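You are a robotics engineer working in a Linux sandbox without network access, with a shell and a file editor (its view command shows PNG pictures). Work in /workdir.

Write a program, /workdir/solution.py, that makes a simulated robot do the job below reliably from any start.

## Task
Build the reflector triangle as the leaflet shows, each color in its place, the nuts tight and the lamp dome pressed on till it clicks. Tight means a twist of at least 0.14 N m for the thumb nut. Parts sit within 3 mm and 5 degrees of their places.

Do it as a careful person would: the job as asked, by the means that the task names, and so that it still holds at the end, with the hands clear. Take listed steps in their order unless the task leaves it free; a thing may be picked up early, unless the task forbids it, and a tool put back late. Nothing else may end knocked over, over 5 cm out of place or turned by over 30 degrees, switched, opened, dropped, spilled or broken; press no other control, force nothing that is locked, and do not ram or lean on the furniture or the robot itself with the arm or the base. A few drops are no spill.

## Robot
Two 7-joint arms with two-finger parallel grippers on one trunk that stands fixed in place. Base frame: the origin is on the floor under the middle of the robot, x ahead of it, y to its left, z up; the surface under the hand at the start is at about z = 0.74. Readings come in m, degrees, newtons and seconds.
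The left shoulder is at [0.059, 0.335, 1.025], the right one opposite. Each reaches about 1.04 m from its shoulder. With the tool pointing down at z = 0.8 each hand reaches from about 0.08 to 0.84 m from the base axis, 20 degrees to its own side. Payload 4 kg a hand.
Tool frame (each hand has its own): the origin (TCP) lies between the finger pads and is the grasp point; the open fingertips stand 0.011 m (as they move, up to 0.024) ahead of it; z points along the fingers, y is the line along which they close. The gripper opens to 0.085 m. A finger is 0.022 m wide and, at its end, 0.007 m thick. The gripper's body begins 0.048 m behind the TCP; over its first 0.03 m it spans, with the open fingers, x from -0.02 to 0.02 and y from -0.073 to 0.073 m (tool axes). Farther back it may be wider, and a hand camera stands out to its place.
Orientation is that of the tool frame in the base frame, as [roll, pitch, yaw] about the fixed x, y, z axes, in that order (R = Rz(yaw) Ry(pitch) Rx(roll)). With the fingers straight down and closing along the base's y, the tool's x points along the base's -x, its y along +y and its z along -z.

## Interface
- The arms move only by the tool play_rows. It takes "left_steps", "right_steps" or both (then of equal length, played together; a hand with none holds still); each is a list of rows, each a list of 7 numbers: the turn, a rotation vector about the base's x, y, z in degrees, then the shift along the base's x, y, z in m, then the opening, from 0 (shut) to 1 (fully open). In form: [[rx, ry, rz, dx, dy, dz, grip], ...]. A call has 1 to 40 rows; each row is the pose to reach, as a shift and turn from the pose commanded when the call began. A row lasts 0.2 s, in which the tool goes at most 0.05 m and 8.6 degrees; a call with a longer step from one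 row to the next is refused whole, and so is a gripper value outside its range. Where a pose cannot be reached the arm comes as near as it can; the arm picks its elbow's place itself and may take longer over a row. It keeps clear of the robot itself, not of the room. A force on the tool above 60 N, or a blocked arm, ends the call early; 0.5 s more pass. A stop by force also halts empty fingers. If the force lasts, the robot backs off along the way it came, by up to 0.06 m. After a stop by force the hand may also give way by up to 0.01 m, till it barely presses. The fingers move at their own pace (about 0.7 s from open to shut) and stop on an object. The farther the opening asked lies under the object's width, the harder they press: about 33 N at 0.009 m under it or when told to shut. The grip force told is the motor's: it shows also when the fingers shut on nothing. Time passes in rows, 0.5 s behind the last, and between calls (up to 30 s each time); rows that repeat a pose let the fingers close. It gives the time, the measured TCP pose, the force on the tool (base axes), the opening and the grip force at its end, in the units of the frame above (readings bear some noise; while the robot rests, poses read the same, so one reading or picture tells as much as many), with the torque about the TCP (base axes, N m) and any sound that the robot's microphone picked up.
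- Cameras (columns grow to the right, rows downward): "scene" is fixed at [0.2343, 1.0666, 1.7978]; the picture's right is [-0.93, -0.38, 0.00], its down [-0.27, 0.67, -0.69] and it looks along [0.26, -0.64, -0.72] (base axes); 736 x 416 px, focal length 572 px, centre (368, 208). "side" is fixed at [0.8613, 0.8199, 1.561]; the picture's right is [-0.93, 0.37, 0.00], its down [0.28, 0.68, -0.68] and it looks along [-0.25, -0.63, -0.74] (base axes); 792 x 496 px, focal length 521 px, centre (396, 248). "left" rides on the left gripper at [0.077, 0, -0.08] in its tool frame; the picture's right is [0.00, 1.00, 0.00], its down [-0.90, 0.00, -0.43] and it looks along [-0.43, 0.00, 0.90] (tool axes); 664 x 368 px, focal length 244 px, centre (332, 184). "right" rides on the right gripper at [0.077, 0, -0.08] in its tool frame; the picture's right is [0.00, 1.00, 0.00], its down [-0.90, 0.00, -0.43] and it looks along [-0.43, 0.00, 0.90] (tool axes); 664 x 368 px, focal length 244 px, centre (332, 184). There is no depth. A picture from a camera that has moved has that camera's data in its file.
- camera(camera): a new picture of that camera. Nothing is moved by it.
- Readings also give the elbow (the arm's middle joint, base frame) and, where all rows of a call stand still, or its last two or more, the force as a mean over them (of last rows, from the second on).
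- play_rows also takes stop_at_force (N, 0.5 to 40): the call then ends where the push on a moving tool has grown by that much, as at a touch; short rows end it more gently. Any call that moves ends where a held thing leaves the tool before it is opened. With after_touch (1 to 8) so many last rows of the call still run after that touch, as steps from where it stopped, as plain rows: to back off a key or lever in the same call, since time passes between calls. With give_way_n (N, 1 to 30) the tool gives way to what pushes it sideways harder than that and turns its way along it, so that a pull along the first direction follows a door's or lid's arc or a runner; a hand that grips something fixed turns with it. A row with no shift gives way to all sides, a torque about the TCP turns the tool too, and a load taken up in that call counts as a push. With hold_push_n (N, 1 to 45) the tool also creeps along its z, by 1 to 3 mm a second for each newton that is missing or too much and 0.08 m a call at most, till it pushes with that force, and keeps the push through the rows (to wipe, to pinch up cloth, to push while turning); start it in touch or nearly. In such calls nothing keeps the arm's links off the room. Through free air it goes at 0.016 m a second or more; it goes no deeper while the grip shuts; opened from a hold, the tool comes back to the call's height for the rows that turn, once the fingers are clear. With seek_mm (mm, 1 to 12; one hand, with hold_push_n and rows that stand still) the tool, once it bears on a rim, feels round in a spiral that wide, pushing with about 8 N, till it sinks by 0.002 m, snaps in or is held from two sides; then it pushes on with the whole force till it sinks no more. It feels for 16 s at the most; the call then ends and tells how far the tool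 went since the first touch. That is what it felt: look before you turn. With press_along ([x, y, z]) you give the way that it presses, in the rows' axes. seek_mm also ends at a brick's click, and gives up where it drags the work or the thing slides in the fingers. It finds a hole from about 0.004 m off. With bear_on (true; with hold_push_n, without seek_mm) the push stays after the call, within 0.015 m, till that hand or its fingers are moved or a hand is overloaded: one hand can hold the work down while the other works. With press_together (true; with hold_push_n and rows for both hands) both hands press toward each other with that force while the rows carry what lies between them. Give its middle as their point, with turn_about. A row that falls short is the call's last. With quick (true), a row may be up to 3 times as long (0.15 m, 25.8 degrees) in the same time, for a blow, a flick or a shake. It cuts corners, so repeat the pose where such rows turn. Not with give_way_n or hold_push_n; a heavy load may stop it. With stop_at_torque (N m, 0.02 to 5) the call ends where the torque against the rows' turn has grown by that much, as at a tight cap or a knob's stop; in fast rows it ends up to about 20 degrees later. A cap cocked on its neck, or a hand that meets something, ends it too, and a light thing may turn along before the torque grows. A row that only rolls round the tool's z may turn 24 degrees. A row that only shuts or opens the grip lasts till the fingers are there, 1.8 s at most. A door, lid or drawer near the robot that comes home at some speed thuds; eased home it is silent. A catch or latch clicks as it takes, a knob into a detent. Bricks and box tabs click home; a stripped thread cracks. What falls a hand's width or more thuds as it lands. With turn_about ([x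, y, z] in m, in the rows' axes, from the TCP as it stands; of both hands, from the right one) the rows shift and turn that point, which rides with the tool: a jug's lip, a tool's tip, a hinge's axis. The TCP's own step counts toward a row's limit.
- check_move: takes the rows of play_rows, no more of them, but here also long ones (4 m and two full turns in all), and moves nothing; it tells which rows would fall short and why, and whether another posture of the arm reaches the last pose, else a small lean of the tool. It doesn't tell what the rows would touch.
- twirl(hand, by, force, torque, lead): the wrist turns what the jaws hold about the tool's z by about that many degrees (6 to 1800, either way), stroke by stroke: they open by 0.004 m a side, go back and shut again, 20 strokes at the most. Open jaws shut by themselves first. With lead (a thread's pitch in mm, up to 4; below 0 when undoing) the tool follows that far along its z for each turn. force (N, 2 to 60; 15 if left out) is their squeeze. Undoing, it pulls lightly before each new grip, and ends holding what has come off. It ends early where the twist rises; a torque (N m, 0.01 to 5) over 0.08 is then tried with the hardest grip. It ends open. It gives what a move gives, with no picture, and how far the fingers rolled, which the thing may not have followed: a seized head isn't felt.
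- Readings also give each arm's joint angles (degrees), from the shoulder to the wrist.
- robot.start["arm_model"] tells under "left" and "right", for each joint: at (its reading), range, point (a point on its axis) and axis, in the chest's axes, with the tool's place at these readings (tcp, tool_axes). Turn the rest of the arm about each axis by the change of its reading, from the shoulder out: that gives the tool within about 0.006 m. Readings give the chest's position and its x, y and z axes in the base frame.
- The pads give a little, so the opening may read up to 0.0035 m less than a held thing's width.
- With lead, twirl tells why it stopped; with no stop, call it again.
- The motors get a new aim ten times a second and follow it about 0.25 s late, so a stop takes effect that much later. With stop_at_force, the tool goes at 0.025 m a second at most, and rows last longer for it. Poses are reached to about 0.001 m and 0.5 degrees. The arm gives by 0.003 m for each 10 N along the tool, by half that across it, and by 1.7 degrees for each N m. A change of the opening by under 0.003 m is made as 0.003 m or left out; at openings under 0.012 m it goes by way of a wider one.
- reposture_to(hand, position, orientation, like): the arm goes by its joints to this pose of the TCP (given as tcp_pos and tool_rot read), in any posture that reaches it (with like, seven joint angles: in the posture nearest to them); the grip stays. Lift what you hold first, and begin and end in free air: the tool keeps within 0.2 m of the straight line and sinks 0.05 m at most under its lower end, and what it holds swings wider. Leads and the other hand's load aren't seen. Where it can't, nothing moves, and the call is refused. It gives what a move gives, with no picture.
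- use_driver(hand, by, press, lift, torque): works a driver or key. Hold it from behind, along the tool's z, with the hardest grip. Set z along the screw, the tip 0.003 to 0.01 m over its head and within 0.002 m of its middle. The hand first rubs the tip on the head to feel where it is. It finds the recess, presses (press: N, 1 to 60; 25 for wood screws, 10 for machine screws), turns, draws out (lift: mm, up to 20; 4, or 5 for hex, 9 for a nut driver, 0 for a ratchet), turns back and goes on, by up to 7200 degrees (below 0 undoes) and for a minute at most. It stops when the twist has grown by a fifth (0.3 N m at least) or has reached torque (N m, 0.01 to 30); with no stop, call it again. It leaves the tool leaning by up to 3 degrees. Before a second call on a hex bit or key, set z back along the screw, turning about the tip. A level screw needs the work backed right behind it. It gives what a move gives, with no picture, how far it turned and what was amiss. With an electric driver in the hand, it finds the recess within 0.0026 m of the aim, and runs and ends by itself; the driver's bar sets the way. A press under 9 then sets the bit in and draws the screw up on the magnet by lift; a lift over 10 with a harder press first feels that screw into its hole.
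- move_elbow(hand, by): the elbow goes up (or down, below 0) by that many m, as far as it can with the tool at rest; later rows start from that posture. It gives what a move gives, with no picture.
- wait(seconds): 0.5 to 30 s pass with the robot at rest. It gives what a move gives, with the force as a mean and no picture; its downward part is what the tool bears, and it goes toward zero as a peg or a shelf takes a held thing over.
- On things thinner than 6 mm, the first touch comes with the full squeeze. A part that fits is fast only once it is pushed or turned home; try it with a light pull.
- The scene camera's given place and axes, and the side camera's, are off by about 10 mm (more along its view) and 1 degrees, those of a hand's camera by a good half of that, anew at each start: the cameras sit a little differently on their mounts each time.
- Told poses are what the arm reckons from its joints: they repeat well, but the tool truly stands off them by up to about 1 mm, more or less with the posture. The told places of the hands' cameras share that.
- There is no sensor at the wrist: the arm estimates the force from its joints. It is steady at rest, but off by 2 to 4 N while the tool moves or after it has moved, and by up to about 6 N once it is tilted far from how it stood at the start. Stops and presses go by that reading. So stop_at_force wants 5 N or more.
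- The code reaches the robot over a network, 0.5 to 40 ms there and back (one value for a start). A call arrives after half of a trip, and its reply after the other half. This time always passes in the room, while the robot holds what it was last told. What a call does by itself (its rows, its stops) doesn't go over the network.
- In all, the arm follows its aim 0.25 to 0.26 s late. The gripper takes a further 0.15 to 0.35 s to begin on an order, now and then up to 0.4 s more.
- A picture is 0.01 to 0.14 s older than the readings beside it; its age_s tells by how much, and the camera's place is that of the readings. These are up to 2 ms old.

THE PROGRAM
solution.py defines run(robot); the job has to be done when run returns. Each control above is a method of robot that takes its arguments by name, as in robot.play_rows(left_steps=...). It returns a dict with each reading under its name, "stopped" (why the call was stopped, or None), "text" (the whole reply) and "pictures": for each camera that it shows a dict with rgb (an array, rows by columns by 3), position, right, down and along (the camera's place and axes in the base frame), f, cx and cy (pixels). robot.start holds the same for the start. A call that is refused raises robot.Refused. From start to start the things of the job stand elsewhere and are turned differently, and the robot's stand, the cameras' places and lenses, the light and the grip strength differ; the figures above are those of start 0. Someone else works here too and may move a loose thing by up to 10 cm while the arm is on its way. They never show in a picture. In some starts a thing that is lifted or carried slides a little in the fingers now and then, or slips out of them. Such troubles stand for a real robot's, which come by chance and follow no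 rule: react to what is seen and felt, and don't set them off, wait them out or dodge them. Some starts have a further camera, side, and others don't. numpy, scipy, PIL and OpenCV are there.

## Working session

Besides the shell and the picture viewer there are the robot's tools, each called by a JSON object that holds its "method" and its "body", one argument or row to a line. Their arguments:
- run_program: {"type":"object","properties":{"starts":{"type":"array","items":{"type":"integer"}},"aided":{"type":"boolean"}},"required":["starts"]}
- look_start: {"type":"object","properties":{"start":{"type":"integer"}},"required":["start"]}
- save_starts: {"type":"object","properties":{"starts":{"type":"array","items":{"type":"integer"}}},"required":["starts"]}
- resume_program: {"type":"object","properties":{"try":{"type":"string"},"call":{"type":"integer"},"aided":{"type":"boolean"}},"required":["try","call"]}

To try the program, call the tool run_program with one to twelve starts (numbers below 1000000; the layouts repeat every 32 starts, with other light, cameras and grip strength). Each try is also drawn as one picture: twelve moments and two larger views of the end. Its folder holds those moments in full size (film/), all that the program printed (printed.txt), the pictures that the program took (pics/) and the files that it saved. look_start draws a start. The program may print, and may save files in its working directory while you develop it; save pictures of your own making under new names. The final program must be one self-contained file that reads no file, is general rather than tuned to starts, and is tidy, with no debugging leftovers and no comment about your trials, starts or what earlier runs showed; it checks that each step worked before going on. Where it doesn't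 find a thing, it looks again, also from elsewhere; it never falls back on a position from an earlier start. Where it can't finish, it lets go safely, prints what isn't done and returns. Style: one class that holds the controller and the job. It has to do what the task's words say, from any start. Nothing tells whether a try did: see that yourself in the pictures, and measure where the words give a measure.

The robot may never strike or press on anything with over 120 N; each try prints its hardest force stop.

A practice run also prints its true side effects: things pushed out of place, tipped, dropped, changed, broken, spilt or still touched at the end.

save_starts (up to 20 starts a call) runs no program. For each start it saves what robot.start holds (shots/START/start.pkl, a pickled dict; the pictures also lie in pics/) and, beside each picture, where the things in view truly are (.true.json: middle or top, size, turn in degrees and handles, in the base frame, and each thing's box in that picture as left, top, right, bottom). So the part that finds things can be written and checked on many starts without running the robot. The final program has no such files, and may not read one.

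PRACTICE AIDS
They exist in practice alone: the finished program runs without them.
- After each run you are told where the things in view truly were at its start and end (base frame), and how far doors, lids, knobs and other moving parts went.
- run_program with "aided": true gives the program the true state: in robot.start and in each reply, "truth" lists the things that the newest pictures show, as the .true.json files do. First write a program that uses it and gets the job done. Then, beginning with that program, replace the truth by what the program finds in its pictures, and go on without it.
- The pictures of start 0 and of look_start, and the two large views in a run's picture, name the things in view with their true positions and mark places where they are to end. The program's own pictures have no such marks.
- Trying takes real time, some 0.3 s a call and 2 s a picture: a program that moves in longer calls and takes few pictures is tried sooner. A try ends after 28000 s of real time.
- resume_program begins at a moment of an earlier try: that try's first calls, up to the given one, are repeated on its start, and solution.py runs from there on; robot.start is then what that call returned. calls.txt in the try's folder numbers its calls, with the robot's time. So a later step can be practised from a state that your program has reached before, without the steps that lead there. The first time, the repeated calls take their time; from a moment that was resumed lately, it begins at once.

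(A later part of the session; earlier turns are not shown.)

{"method": "run_program", "body": {
  "starts": [330,334,335,337,339,340,341,343,344,321,347,338]
}}

```text
start 330: the program ran to its end; ended at 1112 s after 789 calls; force stops 0; side effects: none; picture: runs/037_start330/film.png
truly, at the start (base frame, m): back plate middle [0.606, 0.17, 0.764], turned -90.0 degrees; white round reflector middle [0.572, -0.069, 0.758], turned -90.0 degrees; red round reflector middle [0.502, -0.002, 0.758], turned -90.0 degrees; yellow round reflector middle [0.783, -0.225, 0.754], turned 168.0 degrees; red round reflector middle [0.448, -0.194, 0.758], turned -93.0 degrees; white round reflector middle [0.475, -0.296, 0.749], turned -168.0 degrees; red round reflector middle [0.774, -0.121, 0.756], turned -127.0 degrees; yellow round reflector middle [0.502, -0.069, 0.758], turned -90.0 degrees; red round reflector middle [0.572, -0.002, 0.758], turned -90.0 degrees; white round reflector middle [0.743, -0.029, 0.758], turned 12.0 degrees; red round reflector middle [0.502, -0.136, 0.758], turned -90.0 degrees; yellow round reflector middle [0.609, -0.164, 0.758], turned 74.0 degrees; red round reflector middle [0.63, -0.08, 0.758], turned -90.0 degrees; flasher unit middle [0.698, 0.375, 0.758], turned 77.0 degrees; orange face plate middle [0.509, 0.437, 0.764], turned -9.0 degrees; thumb nut middle [0.749, 0.205, 0.757], turned -54.0 degrees
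truly, at the end (base frame, m): back plate middle [0.609, 0.169, 0.764], turned -92.0 degrees; white round reflector middle [0.519, 0.072, 0.763], turned -83.0 degrees; red round reflector middle [0.521, 0.122, 0.763], turned -92.0 degrees; yellow round reflector middle [0.608, 0.12, 0.763], turned -179.0 degrees; red round reflector middle [0.653, 0.193, 0.763], turned -54.0 degrees; white round reflector middle [0.696, 0.167, 0.763], turned -130.0 degrees; red round reflector middle [0.652, 0.143, 0.763], turned -71.0 degrees; yellow round reflector middle [0.61, 0.22, 0.763], turned -42.0 degrees; red round reflector middle [0.569, 0.245, 0.763], turned -62.0 degrees; white round reflector middle [0.526, 0.272, 0.763], turned 30.0 degrees; red round reflector middle [0.564, 0.096, 0.763], turned -51.0 degrees; yellow round reflector middle [0.523, 0.172, 0.763], turned 71.0 degrees; red round reflector middle [0.525, 0.221, 0.763], turned -62.0 degrees; flasher unit middle [0.581, 0.171, 0.763], turned 55.0 degrees; orange face plate middle [0.609, 0.168, 0.768], turned -92.0 degrees; thumb nut middle [0.555, 0.129, 0.771], turned -86.0 degrees
The reflector triangle is built.

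start 334: the program ran to its end; ended at 1183 s after 878 calls; force stops 0; side effects: none; picture: runs/037_start334/film.png
truly, at the start (base frame, m): back plate middle [0.606, 0.07, 0.764], turned -90.0 degrees; white round reflector middle [0.585, -0.183, 0.758], turned 17.0 degrees; red round reflector middle [0.502, -0.102, 0.758], turned -90.0 degrees; yellow round reflector middle [0.676, -0.362, 0.749], turned 89.0 degrees; red round reflector middle [0.559, -0.401, 0.749], turned 76.0 degrees; white round reflector middle [0.44, -0.34, 0.755], turned 39.0 degrees; red round reflector middle [0.658, -0.178, 0.758], turned 121.0 degrees; yellow round reflector middle [0.502, -0.169, 0.758], turned -90.0 degrees; red round reflector middle [0.572, -0.102, 0.758], turned -90.0 degrees; white round reflector middle [0.642, -0.102, 0.758], turned -90.0 degrees; red round reflector middle [0.502, -0.236, 0.758], turned -90.0 degrees; yellow round reflector middle [0.572, -0.236, 0.758], turned -90.0 degrees; red round reflector middle [0.68, -0.301, 0.758], turned 150.0 degrees; flasher unit middle [0.712, 0.205, 0.758], turned -90.0 degrees; orange face plate middle [0.606, 0.34, 0.765], turned -90.0 degrees; thumb nut middle [0.746, -0.144, 0.757], turned -7.0 degrees
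truly, at the end (base frame, m): back plate middle [0.607, 0.071, 0.764], turned -91.0 degrees; white round reflector middle [0.521, 0.172, 0.763], turned 36.0 degrees; red round reflector middle [0.564, 0.147, 0.763], turned -62.0 degrees; yellow round reflector middle [0.521, 0.072, 0.763], turned 139.0 degrees; red round reflector middle [0.65, 0.096, 0.763], turned 56.0 degrees; white round reflector middle [0.694, 0.07, 0.763], turned 70.0 degrees; red round reflector middle [0.563, -0.003, 0.763], turned 160.0 degrees; yellow round reflector middle [0.607, 0.021, 0.763], turned -41.0 degrees; red round reflector middle [0.52, 0.022, 0.763], turned -101.0 degrees; white round reflector middle [0.519, -0.028, 0.763], turned -90.0 degrees; red round reflector middle [0.521, 0.122, 0.763], turned -30.0 degrees; yellow round reflector middle [0.608, 0.121, 0.763], turned -49.0 degrees; red round reflector middle [0.65, 0.046, 0.763], turned -171.0 degrees; flasher unit middle [0.578, 0.071, 0.763], turned -111.0 degrees; orange face plate middle [0.607, 0.071, 0.768], turned -91.0 degrees; thumb nut middle [0.554, 0.113, 0.771], turned 3.0 degrees
The reflector triangle is built.

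start 335: the program ran to its end; ended at 1076 s after 765 calls; force stops 0; side effects: none; picture: runs/037_start335/film.png
truly, at the start (base frame, m): back plate middle [0.656, 0.12, 0.764], turned -90.0 degrees; white round reflector middle [0.634, -0.128, 0.758], turned -126.0 degrees; red round reflector middle [0.552, -0.052, 0.758], turned -90.0 degrees; yellow round reflector middle [0.815, -0.272, 0.758], turned -37.0 degrees; red round reflector middle [0.592, -0.236, 0.758], turned 1.0 degrees; white round reflector middle [0.636, -0.38, 0.749], turned -24.0 degrees; red round reflector middle [0.692, -0.119, 0.758], turned -90.0 degrees; yellow round reflector middle [0.552, -0.119, 0.758], turned -90.0 degrees; red round reflector middle [0.622, -0.052, 0.758], turned -90.0 degrees; white round reflector middle [0.702, -0.042, 0.758], turned 148.0 degrees; red round reflector middle [0.552, -0.186, 0.758], turned -90.0 degrees; yellow round reflector middle [0.622, -0.186, 0.758], turned -90.0 degrees; red round reflector middle [0.702, -0.279, 0.758], turned 6.0 degrees; flasher unit middle [0.762, 0.255, 0.758], turned -90.0 degrees; orange face plate middle [0.57, 0.432, 0.765], turned 73.0 degrees; thumb nut middle [0.758, -0.06, 0.757], turned -94.0 degrees
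truly, at the end (base frame, m): back plate middle [0.658, 0.123, 0.764], turned -90.0 degrees; white round reflector middle [0.744, 0.124, 0.763], turned -106.0 degrees; red round reflector middle [0.571, 0.072, 0.763], turned -90.0 degrees; yellow round reflector middle [0.571, 0.122, 0.763], turned 2.0 degrees; red round reflector middle [0.701, 0.148, 0.763], turned 2.0 degrees; white round reflector middle [0.572, 0.022, 0.763], turned 16.0 degrees; red round reflector middle [0.571, 0.173, 0.763], turned -83.0 degrees; yellow round reflector middle [0.658, 0.073, 0.763], turned -59.0 degrees; red round reflector middle [0.615, 0.048, 0.763], turned -49.0 degrees; white round reflector middle [0.57, 0.223, 0.763], turned 171.0 degrees; red round reflector middle [0.614, 0.198, 0.763], turned -50.0 degrees; yellow round reflector middle [0.658, 0.173, 0.763], turned -47.0 degrees; red round reflector middle [0.701, 0.099, 0.763], turned -92.0 degrees; flasher unit middle [0.629, 0.123, 0.763], turned -99.0 degrees; orange face plate middle [0.614, 0.147, 0.768], turned 31.0 degrees; thumb nut middle [0.605, 0.164, 0.771], turned -93.0 degrees
The reflector triangle is built.

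start 337: the program ran to its end; ended at 1184 s after 820 calls; force stops 0; side effects: none; picture: runs/037_start337/film.png
truly, at the start (base frame, m): back plate middle [0.606, 0.07, 0.764], turned -90.0 degrees; white round reflector middle [0.572, -0.169, 0.758], turned -90.0 degrees; red round reflector middle [0.502, -0.102, 0.758], turned -90.0 degrees; yellow round reflector middle [0.654, -0.355, 0.754], turned 49.0 degrees; red round reflector middle [0.576, -0.414, 0.749], turned -72.0 degrees; white round reflector middle [0.487, -0.405, 0.749], turned -64.0 degrees; red round reflector middle [0.766, -0.29, 0.758], turned -165.0 degrees; yellow round reflector middle [0.502, -0.169, 0.758], turned -90.0 degrees; red round reflector middle [0.594, -0.098, 0.758], turned -121.0 degrees; white round reflector middle [0.656, -0.098, 0.758], turned 17.0 degrees; red round reflector middle [0.502, -0.236, 0.758], turned -90.0 degrees; yellow round reflector middle [0.572, -0.236, 0.758], turned -90.0 degrees; red round reflector middle [0.746, -0.36, 0.749], turned -30.0 degrees; flasher unit middle [0.712, 0.205, 0.758], turned -90.0 degrees; orange face plate middle [0.511, 0.379, 0.765], turned 10.0 degrees; thumb nut middle [0.717, -0.14, 0.757], turned -90.0 degrees
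truly, at the end (base frame, m): back plate middle [0.61, 0.072, 0.764], turned -89.0 degrees; white round reflector middle [0.697, 0.073, 0.763], turned -69.0 degrees; red round reflector middle [0.566, 0.147, 0.763], turned -89.0 degrees; yellow round reflector middle [0.524, 0.071, 0.763], turned 103.0 degrees; red round reflector middle [0.653, 0.048, 0.763], turned -23.0 degrees; white round reflector middle [0.524, -0.029, 0.763], turned -23.0 degrees; red round reflector middle [0.567, -0.003, 0.763], turned -124.0 degrees; yellow round reflector middle [0.61, 0.022, 0.763], turned -50.0 degrees; red round reflector middle [0.523, 0.121, 0.763], turned -120.0 degrees; white round reflector middle [0.522, 0.171, 0.763], turned 38.0 degrees; red round reflector middle [0.525, 0.021, 0.763], turned -116.0 degrees; yellow round reflector middle [0.609, 0.122, 0.763], turned -40.0 degrees; red round reflector middle [0.653, 0.097, 0.763], turned -29.0 degrees; flasher unit middle [0.581, 0.072, 0.763], turned -110.0 degrees; orange face plate middle [0.567, 0.097, 0.768], turned 30.0 degrees; thumb nut middle [0.558, 0.03, 0.771], turned -149.0 degrees
Looking again: the red part is not where it was seen.
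The reflector triangle is built.

start 339: the program ran to its end; ended at 1198 s after 861 calls; force stops 0; side effects: none; picture: runs/037_start339/film.png
truly, at the start (base frame, m): back plate middle [0.656, 0.22, 0.764], turned -90.0 degrees; white round reflector middle [0.622, -0.019, 0.758], turned -90.0 degrees; red round reflector middle [0.552, 0.048, 0.758], turned -90.0 degrees; yellow round reflector middle [0.815, -0.119, 0.758], turned -57.0 degrees; red round reflector middle [0.479, -0.201, 0.749], turned 178.0 degrees; white round reflector middle [0.445, -0.118, 0.749], turned -3.0 degrees; red round reflector middle [0.814, -0.055, 0.758], turned -88.0 degrees; yellow round reflector middle [0.552, -0.019, 0.758], turned -90.0 degrees; red round reflector middle [0.622, 0.048, 0.758], turned -90.0 degrees; white round reflector middle [0.686, 0.022, 0.758], turned 125.0 degrees; red round reflector middle [0.552, -0.086, 0.758], turned -90.0 degrees; yellow round reflector middle [0.622, -0.086, 0.758], turned -90.0 degrees; red round reflector middle [0.691, -0.197, 0.756], turned 55.0 degrees; flasher unit middle [0.71, 0.415, 0.758], turned -107.0 degrees; orange face plate middle [0.533, 0.494, 0.761], turned 87.0 degrees; thumb nut middle [0.761, -0.01, 0.757], turned -23.0 degrees
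truly, at the end (base frame, m): back plate middle [0.655, 0.226, 0.764], turned -88.0 degrees; white round reflector middle [0.566, 0.323, 0.763], turned -59.0 degrees; red round reflector middle [0.609, 0.299, 0.763], turned -99.0 degrees; yellow round reflector middle [0.656, 0.176, 0.763], turned -36.0 degrees; red round reflector middle [0.613, 0.15, 0.763], turned -101.0 degrees; white round reflector middle [0.741, 0.228, 0.763], turned 38.0 degrees; red round reflector middle [0.698, 0.252, 0.763], turned -96.0 degrees; yellow round reflector middle [0.653, 0.276, 0.763], turned -27.0 degrees; red round reflector middle [0.567, 0.274, 0.763], turned -79.0 degrees; white round reflector middle [0.571, 0.123, 0.763], turned 127.0 degrees; red round reflector middle [0.57, 0.174, 0.763], turned -69.0 degrees; yellow round reflector middle [0.569, 0.224, 0.763], turned -69.0 degrees; red round reflector middle [0.699, 0.202, 0.763], turned 141.0 degrees; flasher unit middle [0.626, 0.225, 0.763], turned -127.0 degrees; orange face plate middle [0.611, 0.25, 0.768], turned 32.0 degrees; thumb nut middle [0.603, 0.183, 0.771], turned -61.0 degrees
Looking again: the left arm stopped: stopped in row 5 (left hand): the held thing left the tool; the commanded pose is now the measured one.
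The reflector triangle is built.

start 340: the program ran to its end; ended at 1105 s after 777 calls; force stops 0; side effects: none; picture: runs/037_start340/film.png
truly, at the start (base frame, m): back plate middle [0.656, 0.17, 0.764], turned -90.0 degrees; white round reflector middle [0.657, -0.066, 0.758], turned 98.0 degrees; red round reflector middle [0.552, -0.002, 0.758], turned -90.0 degrees; yellow round reflector middle [0.692, -0.136, 0.758], turned -90.0 degrees; red round reflector middle [0.575, -0.208, 0.758], turned -114.0 degrees; white round reflector middle [0.603, -0.295, 0.749], turned -53.0 degrees; red round reflector middle [0.724, -0.235, 0.758], turned 32.0 degrees; yellow round reflector middle [0.552, -0.069, 0.758], turned -90.0 degrees; red round reflector middle [0.622, -0.002, 0.758], turned -90.0 degrees; white round reflector middle [0.692, -0.002, 0.758], turned -90.0 degrees; red round reflector middle [0.552, -0.136, 0.758], turned -90.0 degrees; yellow round reflector middle [0.636, -0.124, 0.758], turned 19.0 degrees; red round reflector middle [0.749, -0.165, 0.758], turned 18.0 degrees; flasher unit middle [0.762, 0.305, 0.758], turned -90.0 degrees; orange face plate middle [0.656, 0.44, 0.765], turned -90.0 degrees; thumb nut middle [0.739, -0.051, 0.757], turned 9.0 degrees
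truly, at the end (base frame, m): back plate middle [0.656, 0.174, 0.764], turned -90.0 degrees; white round reflector middle [0.742, 0.174, 0.763], turned 118.0 degrees; red round reflector middle [0.612, 0.248, 0.763], turned 0.0 degrees; yellow round reflector middle [0.656, 0.124, 0.763], turned -121.0 degrees; red round reflector middle [0.57, 0.123, 0.763], turned -52.0 degrees; white round reflector middle [0.569, 0.073, 0.763], turned -21.0 degrees; red round reflector middle [0.698, 0.199, 0.763], turned 109.0 degrees; yellow round reflector middle [0.569, 0.173, 0.763], turned -70.0 degrees; red round reflector middle [0.613, 0.098, 0.763], turned -81.0 degrees; white round reflector middle [0.568, 0.273, 0.763], turned -69.0 degrees; red round reflector middle [0.569, 0.223, 0.763], turned -100.0 degrees; yellow round reflector middle [0.655, 0.223, 0.763], turned 39.0 degrees; red round reflector middle [0.7, 0.149, 0.763], turned -11.0 degrees; orange face plate middle [0.655, 0.174, 0.768], turned -90.0 degrees; thumb nut middle [0.602, 0.215, 0.771], turned -82.0 degrees; thumb nut middle [0.675, 0.174, 0.771], turned -103.0 degrees
The reflector triangle is built.

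start 341: the program ran to its end; ended at 1116 s after 796 calls; force stops 0; side effects: none; picture: runs/037_start341/film.png
truly, at the start (base frame, m): back plate middle [0.606, 0.12, 0.764], turned -90.0 degrees; white round reflector middle [0.572, -0.119, 0.758], turned -90.0 degrees; red round reflector middle [0.502, -0.052, 0.758], turned -90.0 degrees; yellow round reflector middle [0.648, -0.114, 0.758], turned -142.0 degrees; red round reflector middle [0.484, -0.281, 0.758], turned 160.0 degrees; white round reflector middle [0.394, -0.296, 0.749], turned -128.0 degrees; red round reflector middle [0.781, -0.256, 0.754], turned 28.0 degrees; yellow round reflector middle [0.502, -0.119, 0.758], turned -90.0 degrees; red round reflector middle [0.572, -0.052, 0.758], turned -90.0 degrees; white round reflector middle [0.642, -0.052, 0.758], turned -90.0 degrees; red round reflector middle [0.502, -0.186, 0.758], turned -90.0 degrees; yellow round reflector middle [0.572, -0.186, 0.758], turned -90.0 degrees; red round reflector middle [0.667, -0.276, 0.758], turned -28.0 degrees; flasher unit middle [0.673, 0.342, 0.758], turned 11.0 degrees; orange face plate middle [0.519, 0.395, 0.765], turned -90.0 degrees; thumb nut middle [0.747, -0.059, 0.757], turned 37.0 degrees
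truly, at the end (base frame, m): back plate middle [0.604, 0.124, 0.764], turned -88.0 degrees; white round reflector middle [0.515, 0.222, 0.763], turned -68.0 degrees; red round reflector middle [0.559, 0.198, 0.763], turned -89.0 degrees; yellow round reflector middle [0.603, 0.175, 0.763], turned -121.0 degrees; red round reflector middle [0.564, 0.049, 0.763], turned 172.0 degrees; white round reflector middle [0.691, 0.127, 0.763], turned -86.0 degrees; red round reflector middle [0.647, 0.151, 0.763], turned 142.0 degrees; yellow round reflector middle [0.605, 0.074, 0.763], turned -68.0 degrees; red round reflector middle [0.519, 0.072, 0.763], turned -69.0 degrees; white round reflector middle [0.52, 0.021, 0.763], turned -89.0 degrees; red round reflector middle [0.517, 0.172, 0.763], turned -58.0 degrees; yellow round reflector middle [0.518, 0.122, 0.763], turned -79.0 degrees; red round reflector middle [0.648, 0.1, 0.763], turned -67.0 degrees; flasher unit middle [0.575, 0.124, 0.763], turned -7.0 degrees; orange face plate middle [0.605, 0.124, 0.768], turned -88.0 degrees; thumb nut middle [0.623, 0.125, 0.771], turned 40.0 degrees
The reflector triangle is built.

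start 343: the program ran to its end; ended at 1188 s after 853 calls; force stops 0; side effects: none; picture: runs/037_start343/film.png
truly, at the start (base frame, m): back plate middle [0.606, 0.17, 0.764], turned -90.0 degrees; white round reflector middle [0.572, -0.069, 0.758], turned -90.0 degrees; red round reflector middle [0.502, -0.002, 0.758], turned -90.0 degrees; yellow round reflector middle [0.744, -0.249, 0.755], turned 5.0 degrees; red round reflector middle [0.572, -0.203, 0.758], turned -90.0 degrees; white round reflector middle [0.429, -0.183, 0.749], turned 121.0 degrees; red round reflector middle [0.659, -0.256, 0.753], turned 102.0 degrees; yellow round reflector middle [0.502, -0.069, 0.758], turned -90.0 degrees; red round reflector middle [0.572, -0.002, 0.758], turned -90.0 degrees; white round reflector middle [0.642, -0.002, 0.758], turned -90.0 degrees; red round reflector middle [0.502, -0.136, 0.758], turned -90.0 degrees; yellow round reflector middle [0.572, -0.136, 0.758], turned -90.0 degrees; red round reflector middle [0.64, -0.13, 0.758], turned 27.0 degrees; flasher unit middle [0.724, 0.399, 0.758], turned -1.0 degrees; orange face plate middle [0.517, 0.438, 0.765], turned 178.0 degrees; thumb nut middle [0.704, -0.019, 0.757], turned -89.0 degrees
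truly, at the end (base frame, m): back plate middle [0.606, 0.175, 0.764], turned -89.0 degrees; white round reflector middle [0.521, 0.073, 0.763], turned -87.0 degrees; red round reflector middle [0.564, 0.099, 0.763], turned -49.0 degrees; yellow round reflector middle [0.519, 0.173, 0.763], turned 43.0 degrees; red round reflector middle [0.648, 0.201, 0.763], turned -79.0 degrees; white round reflector middle [0.693, 0.178, 0.763], turned 162.0 degrees; red round reflector middle [0.649, 0.152, 0.763], turned 89.0 degrees; yellow round reflector middle [0.607, 0.126, 0.763], turned -79.0 degrees; red round reflector middle [0.56, 0.249, 0.763], turned -49.0 degrees; white round reflector middle [0.516, 0.273, 0.763], turned -70.0 degrees; red round reflector middle [0.52, 0.123, 0.763], turned -88.0 degrees; yellow round reflector middle [0.605, 0.225, 0.763], turned -19.0 degrees; red round reflector middle [0.518, 0.223, 0.763], turned 79.0 degrees; flasher unit middle [0.577, 0.174, 0.763], turned -18.0 degrees; orange face plate middle [0.563, 0.149, 0.768], turned 151.0 degrees; thumb nut middle [0.552, 0.216, 0.771], turned -83.0 degrees
Looking again: the white part is not where it was seen.
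Looking again: the right arm stopped: stopped in row 4 (right hand): the held thing left the tool; the commanded pose is now the measured one.
The reflector triangle is built.

start 344: the program ran to its end; ended at 1204 s after 885 calls; force stops 0; side effects: none; picture: runs/037_start344/film.png
truly, at the start (base frame, m): back plate middle [0.606, 0.17, 0.764], turned -90.0 degrees; white round reflector middle [0.572, -0.069, 0.758], turned -90.0 degrees; red round reflector middle [0.502, -0.002, 0.758], turned -90.0 degrees; yellow round reflector middle [0.786, -0.199, 0.749], turned -166.0 degrees; red round reflector middle [0.492, -0.212, 0.758], turned -163.0 degrees; white round reflector middle [0.382, -0.174, 0.749], turned -109.0 degrees; red round reflector middle [0.649, -0.224, 0.758], turned -46.0 degrees; yellow round reflector middle [0.502, -0.069, 0.758], turned -90.0 degrees; red round reflector middle [0.572, -0.002, 0.758], turned -90.0 degrees; white round reflector middle [0.642, -0.002, 0.758], turned -90.0 degrees; red round reflector middle [0.502, -0.136, 0.758], turned -90.0 degrees; yellow round reflector middle [0.598, -0.131, 0.758], turned 136.0 degrees; red round reflector middle [0.672, -0.132, 0.758], turned 165.0 degrees; flasher unit middle [0.712, 0.305, 0.758], turned -90.0 degrees; orange face plate middle [0.606, 0.44, 0.765], turned -90.0 degrees; thumb nut middle [0.728, -0.056, 0.757], turned -12.0 degrees
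truly, at the end (base frame, m): back plate middle [0.607, 0.176, 0.764], turned -88.0 degrees; white round reflector middle [0.518, 0.274, 0.763], turned -58.0 degrees; red round reflector middle [0.522, 0.124, 0.763], turned -99.0 degrees; yellow round reflector middle [0.521, 0.174, 0.763], turned -125.0 degrees; red round reflector middle [0.562, 0.25, 0.763], turned -121.0 degrees; white round reflector middle [0.693, 0.178, 0.763], turned -68.0 degrees; red round reflector middle [0.651, 0.152, 0.763], turned -65.0 degrees; yellow round reflector middle [0.609, 0.126, 0.763], turned -68.0 degrees; red round reflector middle [0.65, 0.203, 0.763], turned -58.0 degrees; white round reflector middle [0.523, 0.074, 0.763], turned -89.0 degrees; red round reflector middle [0.566, 0.101, 0.763], turned -49.0 degrees; yellow round reflector middle [0.606, 0.226, 0.763], turned 128.0 degrees; red round reflector middle [0.52, 0.224, 0.763], turned 176.0 degrees; flasher unit middle [0.578, 0.175, 0.763], turned -109.0 degrees; orange face plate middle [0.607, 0.176, 0.768], turned -89.0 degrees; thumb nut middle [0.556, 0.133, 0.771], turned -69.0 degrees
Looking again: the nut part does not go in.
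The reflector triangle is built.

start 321: the program ran to its end; ended at 1091 s after 783 calls; force stops 0; side effects: none; picture: runs/037_start321/film.png
truly, at the start (base frame, m): back plate middle [0.606, 0.07, 0.764], turned -90.0 degrees; white round reflector middle [0.572, -0.169, 0.758], turned -90.0 degrees; red round reflector middle [0.502, -0.102, 0.758], turned -90.0 degrees; yellow round reflector middle [0.775, -0.34, 0.755], turned 80.0 degrees; red round reflector middle [0.449, -0.358, 0.749], turned 99.0 degrees; white round reflector middle [0.551, -0.4, 0.749], turned -177.0 degrees; red round reflector middle [0.698, -0.337, 0.758], turned 24.0 degrees; yellow round reflector middle [0.502, -0.169, 0.758], turned -90.0 degrees; red round reflector middle [0.572, -0.102, 0.758], turned -90.0 degrees; white round reflector middle [0.642, -0.102, 0.758], turned -90.0 degrees; red round reflector middle [0.502, -0.236, 0.758], turned -90.0 degrees; yellow round reflector middle [0.572, -0.236, 0.758], turned -90.0 degrees; red round reflector middle [0.664, -0.212, 0.758], turned 165.0 degrees; flasher unit middle [0.712, 0.205, 0.758], turned -90.0 degrees; orange face plate middle [0.529, 0.35, 0.765], turned 3.0 degrees; thumb nut middle [0.698, -0.132, 0.757], turned 169.0 degrees
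truly, at the end (base frame, m): back plate middle [0.606, 0.072, 0.764], turned -89.0 degrees; white round reflector middle [0.518, 0.171, 0.763], turned -69.0 degrees; red round reflector middle [0.521, 0.021, 0.763], turned -79.0 degrees; yellow round reflector middle [0.52, 0.072, 0.763], turned 131.0 degrees; red round reflector middle [0.649, 0.098, 0.763], turned 99.0 degrees; white round reflector middle [0.521, -0.029, 0.763], turned -136.0 degrees; red round reflector middle [0.65, 0.048, 0.763], turned 46.0 degrees; yellow round reflector middle [0.607, 0.023, 0.763], turned -48.0 degrees; red round reflector middle [0.562, 0.147, 0.763], turned -69.0 degrees; white round reflector middle [0.693, 0.074, 0.763], turned -78.0 degrees; red round reflector middle [0.519, 0.121, 0.763], turned -29.0 degrees; yellow round reflector middle [0.606, 0.123, 0.763], turned -39.0 degrees; red round reflector middle [0.564, -0.003, 0.763], turned -154.0 degrees; flasher unit middle [0.578, 0.072, 0.763], turned -109.0 degrees; orange face plate middle [0.563, 0.097, 0.768], turned 31.0 degrees; thumb nut middle [0.626, 0.073, 0.771], turned 132.0 degrees
The reflector triangle is built.

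start 347: the program ran to its end; ended at 1158 s after 848 calls; force stops 0; side effects: none; picture: runs/037_start347/film.png
truly, at the start (base frame, m): back plate middle [0.656, 0.22, 0.764], turned -90.0 degrees; white round reflector middle [0.622, -0.019, 0.758], turned -90.0 degrees; red round reflector middle [0.552, 0.048, 0.758], turned -90.0 degrees; yellow round reflector middle [0.692, -0.086, 0.758], turned -90.0 degrees; red round reflector middle [0.478, -0.131, 0.749], turned 163.0 degrees; white round reflector middle [0.489, -0.236, 0.749], turned -145.0 degrees; red round reflector middle [0.692, -0.019, 0.758], turned -90.0 degrees; yellow round reflector middle [0.552, -0.019, 0.758], turned -90.0 degrees; red round reflector middle [0.622, 0.048, 0.758], turned -90.0 degrees; white round reflector middle [0.692, 0.048, 0.758], turned -90.0 degrees; red round reflector middle [0.552, -0.086, 0.758], turned -90.0 degrees; yellow round reflector middle [0.622, -0.086, 0.758], turned -90.0 degrees; red round reflector middle [0.836, -0.202, 0.749], turned -74.0 degrees; flasher unit middle [0.762, 0.355, 0.758], turned -90.0 degrees; orange face plate middle [0.656, 0.49, 0.765], turned -90.0 degrees; thumb nut middle [0.78, 0.03, 0.757], turned -30.0 degrees
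truly, at the end (base frame, m): back plate middle [0.657, 0.225, 0.764], turned -90.0 degrees; white round reflector middle [0.57, 0.124, 0.763], turned -80.0 degrees; red round reflector middle [0.613, 0.3, 0.763], turned -50.0 degrees; yellow round reflector middle [0.57, 0.225, 0.763], turned -70.0 degrees; red round reflector middle [0.7, 0.25, 0.763], turned -177.0 degrees; white round reflector middle [0.743, 0.225, 0.763], turned -108.0 degrees; red round reflector middle [0.569, 0.275, 0.763], turned -60.0 degrees; yellow round reflector middle [0.657, 0.175, 0.763], turned -30.0 degrees; red round reflector middle [0.614, 0.15, 0.763], turned -60.0 degrees; white round reflector middle [0.569, 0.325, 0.763], turned -71.0 degrees; red round reflector middle [0.57, 0.175, 0.763], turned -69.0 degrees; yellow round reflector middle [0.656, 0.275, 0.763], turned -60.0 degrees; red round reflector middle [0.7, 0.2, 0.763], turned -24.0 degrees; flasher unit middle [0.628, 0.225, 0.763], turned -100.0 degrees; orange face plate middle [0.656, 0.225, 0.768], turned -90.0 degrees; thumb nut middle [0.604, 0.266, 0.771], turned 80.0 degrees
Looking again: the fingers did not close on the white part.
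The reflector triangle is built.

start 338: the program ran to its end; ended at 1124 s after 795 calls; force stops 0; side effects: none; picture: runs/037_start338/film.png
truly, at the start (base frame, m): back plate middle [0.656, 0.17, 0.764], turned -90.0 degrees; white round reflector middle [0.622, -0.069, 0.758], turned -90.0 degrees; red round reflector middle [0.552, -0.002, 0.758], turned -90.0 degrees; yellow round reflector middle [0.805, -0.246, 0.756], turned -99.0 degrees; red round reflector middle [0.489, -0.245, 0.755], turned -122.0 degrees; white round reflector middle [0.491, -0.172, 0.756], turned -167.0 degrees; red round reflector middle [0.68, -0.159, 0.758], turned -179.0 degrees; yellow round reflector middle [0.552, -0.069, 0.758], turned -90.0 degrees; red round reflector middle [0.622, -0.002, 0.758], turned -90.0 degrees; white round reflector middle [0.692, -0.002, 0.758], turned -90.0 degrees; red round reflector middle [0.552, -0.136, 0.758], turned -90.0 degrees; yellow round reflector middle [0.622, -0.136, 0.758], turned -90.0 degrees; red round reflector middle [0.713, -0.23, 0.758], turned -17.0 degrees; flasher unit middle [0.762, 0.305, 0.758], turned -90.0 degrees; orange face plate middle [0.656, 0.44, 0.765], turned -90.0 degrees; thumb nut middle [0.671, -0.054, 0.757], turned -180.0 degrees
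truly, at the end (base frame, m): back plate middle [0.655, 0.175, 0.764], turned -89.0 degrees; white round reflector middle [0.567, 0.273, 0.763], turned -59.0 degrees; red round reflector middle [0.57, 0.123, 0.763], turned -78.0 degrees; yellow round reflector middle [0.657, 0.125, 0.763], turned -80.0 degrees; red round reflector middle [0.614, 0.099, 0.763], turned -59.0 degrees; white round reflector middle [0.742, 0.176, 0.763], turned -128.0 degrees; red round reflector middle [0.699, 0.151, 0.763], turned 143.0 degrees; yellow round reflector middle [0.569, 0.173, 0.763], turned -69.0 degrees; red round reflector middle [0.611, 0.249, 0.763], turned -109.0 degrees; white round reflector middle [0.57, 0.073, 0.763], turned -85.0 degrees; red round reflector middle [0.568, 0.223, 0.763], turned -69.0 degrees; yellow round reflector middle [0.654, 0.225, 0.763], turned -69.0 degrees; red round reflector middle [0.698, 0.2, 0.763], turned 64.0 degrees; flasher unit middle [0.626, 0.174, 0.763], turned -100.0 degrees; orange face plate middle [0.655, 0.175, 0.768], turned -89.0 degrees; thumb nut middle [0.602, 0.216, 0.771], turned 160.0 degrees
Looking again: the white part is not where it was seen.
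The reflector triangle is built.
```

```bash
cd /workdir; cat tools/lastpics.py; python3 tools/lastpics.py runs/037_start*; cat tools/gaps.py
```

```text
import sys,glob,os,cv2,numpy as np
ims=[]
for d in sys.argv[1:]:
    f=max(glob.glob(d+'/pics/*.png'),key=lambda f:int(os.path.basename(f).split('_')[0]));im=cv2.imread(f)[0:330,150:520].copy()
    cv2.putText(im,d.split('start')[1],(4,16),0,0.6,(255,0,0),2);ims.append(im)
ims+=[ims[0]*0]*(-len(ims)%4);cv2.imwrite('/workdir/tmp/m.png',np.vstack([np.hstack(ims[i:i+4]) for i in range(0,len(ims),4)]))
# number of calls between pictures (only long gaps), for final-build runs
import sys,glob
for D in sys.argv[1:]:
    L=[l.split() for l in open(D+'/calls.txt')]
    pics=[f.split('/')[-1][:-4] for f in sorted(glob.glob(D+'/pics/*.png'),key=lambda f:int(f.split('/')[-1].split('_')[0])) if '/000_' not in f]
    cams=[l for l in L if l[-1]=='camera']
    print(D[-8:],len(L),len(cams),' '.join(f'{p}@{float(a[1]):.0f}s:{int(b[0])-int(a[0])}' for a,b,p in zip(cams,cams[1:],pics) if int(b[0])-int(a[0])>15))
```

View /workdir/tmp/m.png

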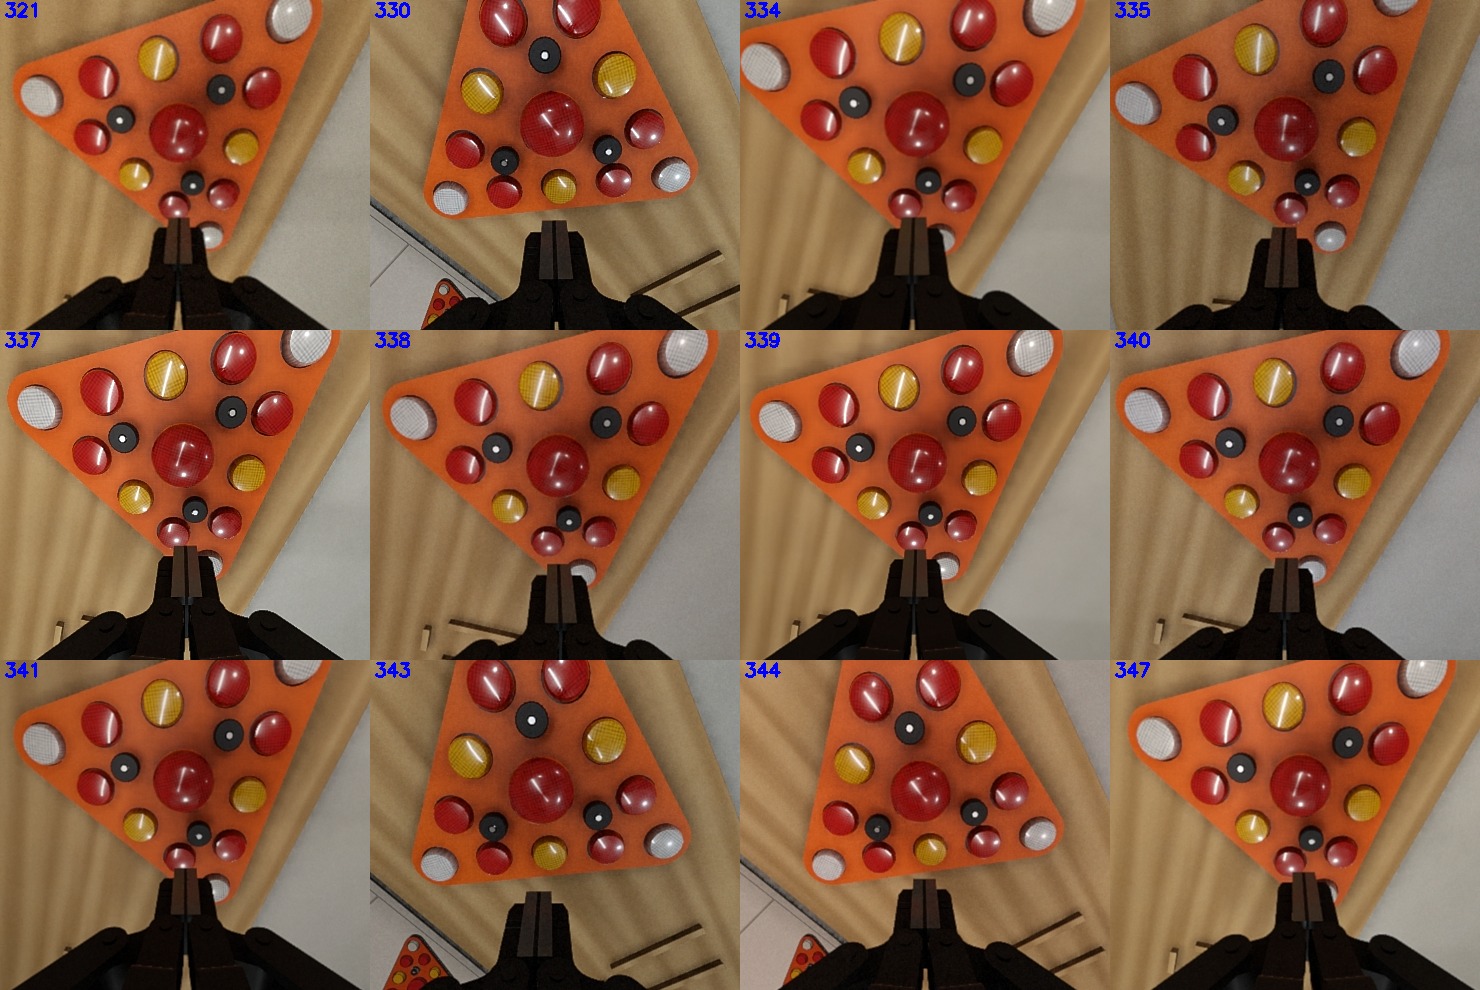

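```bash
cd /workdir && cmp solution.py runs/037_start340/solution.py && echo same-as-tried; grep -nE "open\(|pickle|truth|import |print\(|environ|TODO" solution.py; python3 -m pyflakes solution.py 2>&1 | head; python3 - <<'E'
import glob,os,cv2,numpy as np
fs=sorted(glob.glob('runs/037_start340/pics/*.png'),key=lambda f:int(os.path.basename(f).split('_')[0]))[-12:]
ims=[]
for f in fs:
    im=cv2.resize(cv2.imread(f),None,fx=.7,fy=.7);cv2.putText(im,os.path.basename(f),(4,16),0,0.5,(255,0,0),2);ims.append(im)
cv2.imwrite('tmp/m2.png',np.vstack([np.hstack(ims[i:i+3]) for i in range(0,12,3)]))
E
```

```text
same-as-tried
7:from itertools import product
8:from types import SimpleNamespace
10:import cv2
11:import numpy as np
12:from scipy import ndimage
13:from scipy.optimize import least_squares
14:from scipy.spatial import cKDTree
15:from scipy.spatial.transform import Rotation
1489:                print(f"Looking again: {trouble}.")
1500:                print(f"While clearing the hands: {trouble}.")
1503:        print("Not done: " + ", ".join(undone) + "." if undone else "The reflector triangle is built.")
python3.13: No module named pyflakes
```

View /workdir/tmp/m2.png

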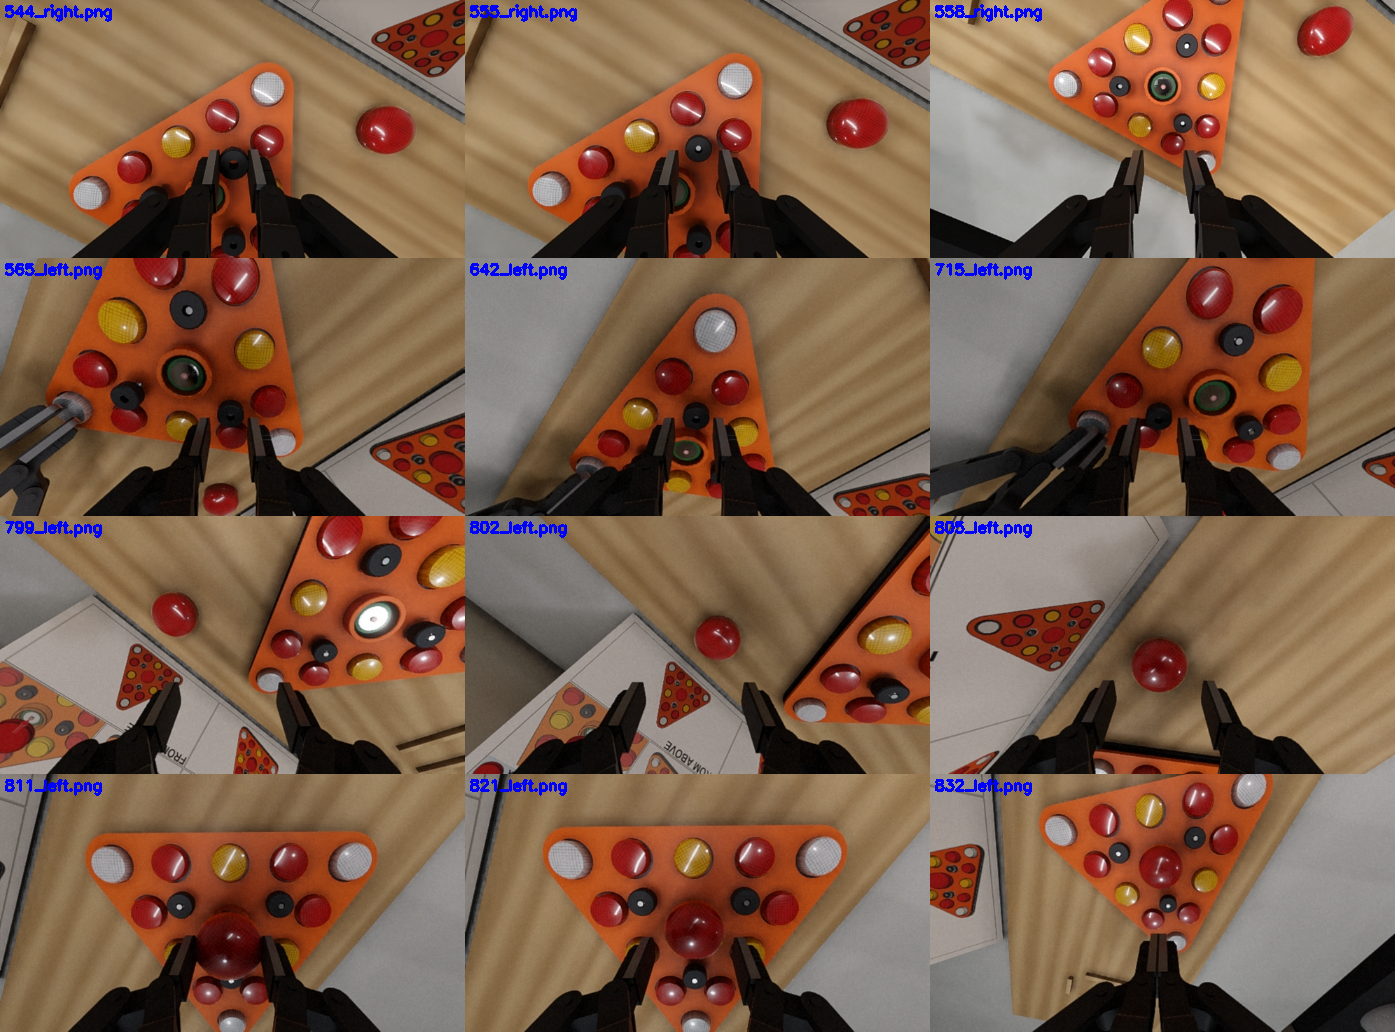

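```bash
cd /workdir && cmp solution.py runs/037_start340/solution.py && echo same-as-tried && ls runs | tail -2 && cat runs/037_start*/printed.txt | cut -c1-110 | sort | uniq -c
```

```text
same-as-tried
037_start344
037_start347
      1 Looking again: the fingers did not close on the white part.
      1 Looking again: the left arm stopped: stopped in row 5 (left hand): the held thing left the tool; the commanded
      1 Looking again: the nut part does not go in.
      1 Looking again: the red part is not where it was seen.
      1 Looking again: the right arm stopped: stopped in row 4 (right hand): the held thing left the tool; the command
      2 Looking again: the white part is not where it was seen.
     12 The reflector triangle is built.
```

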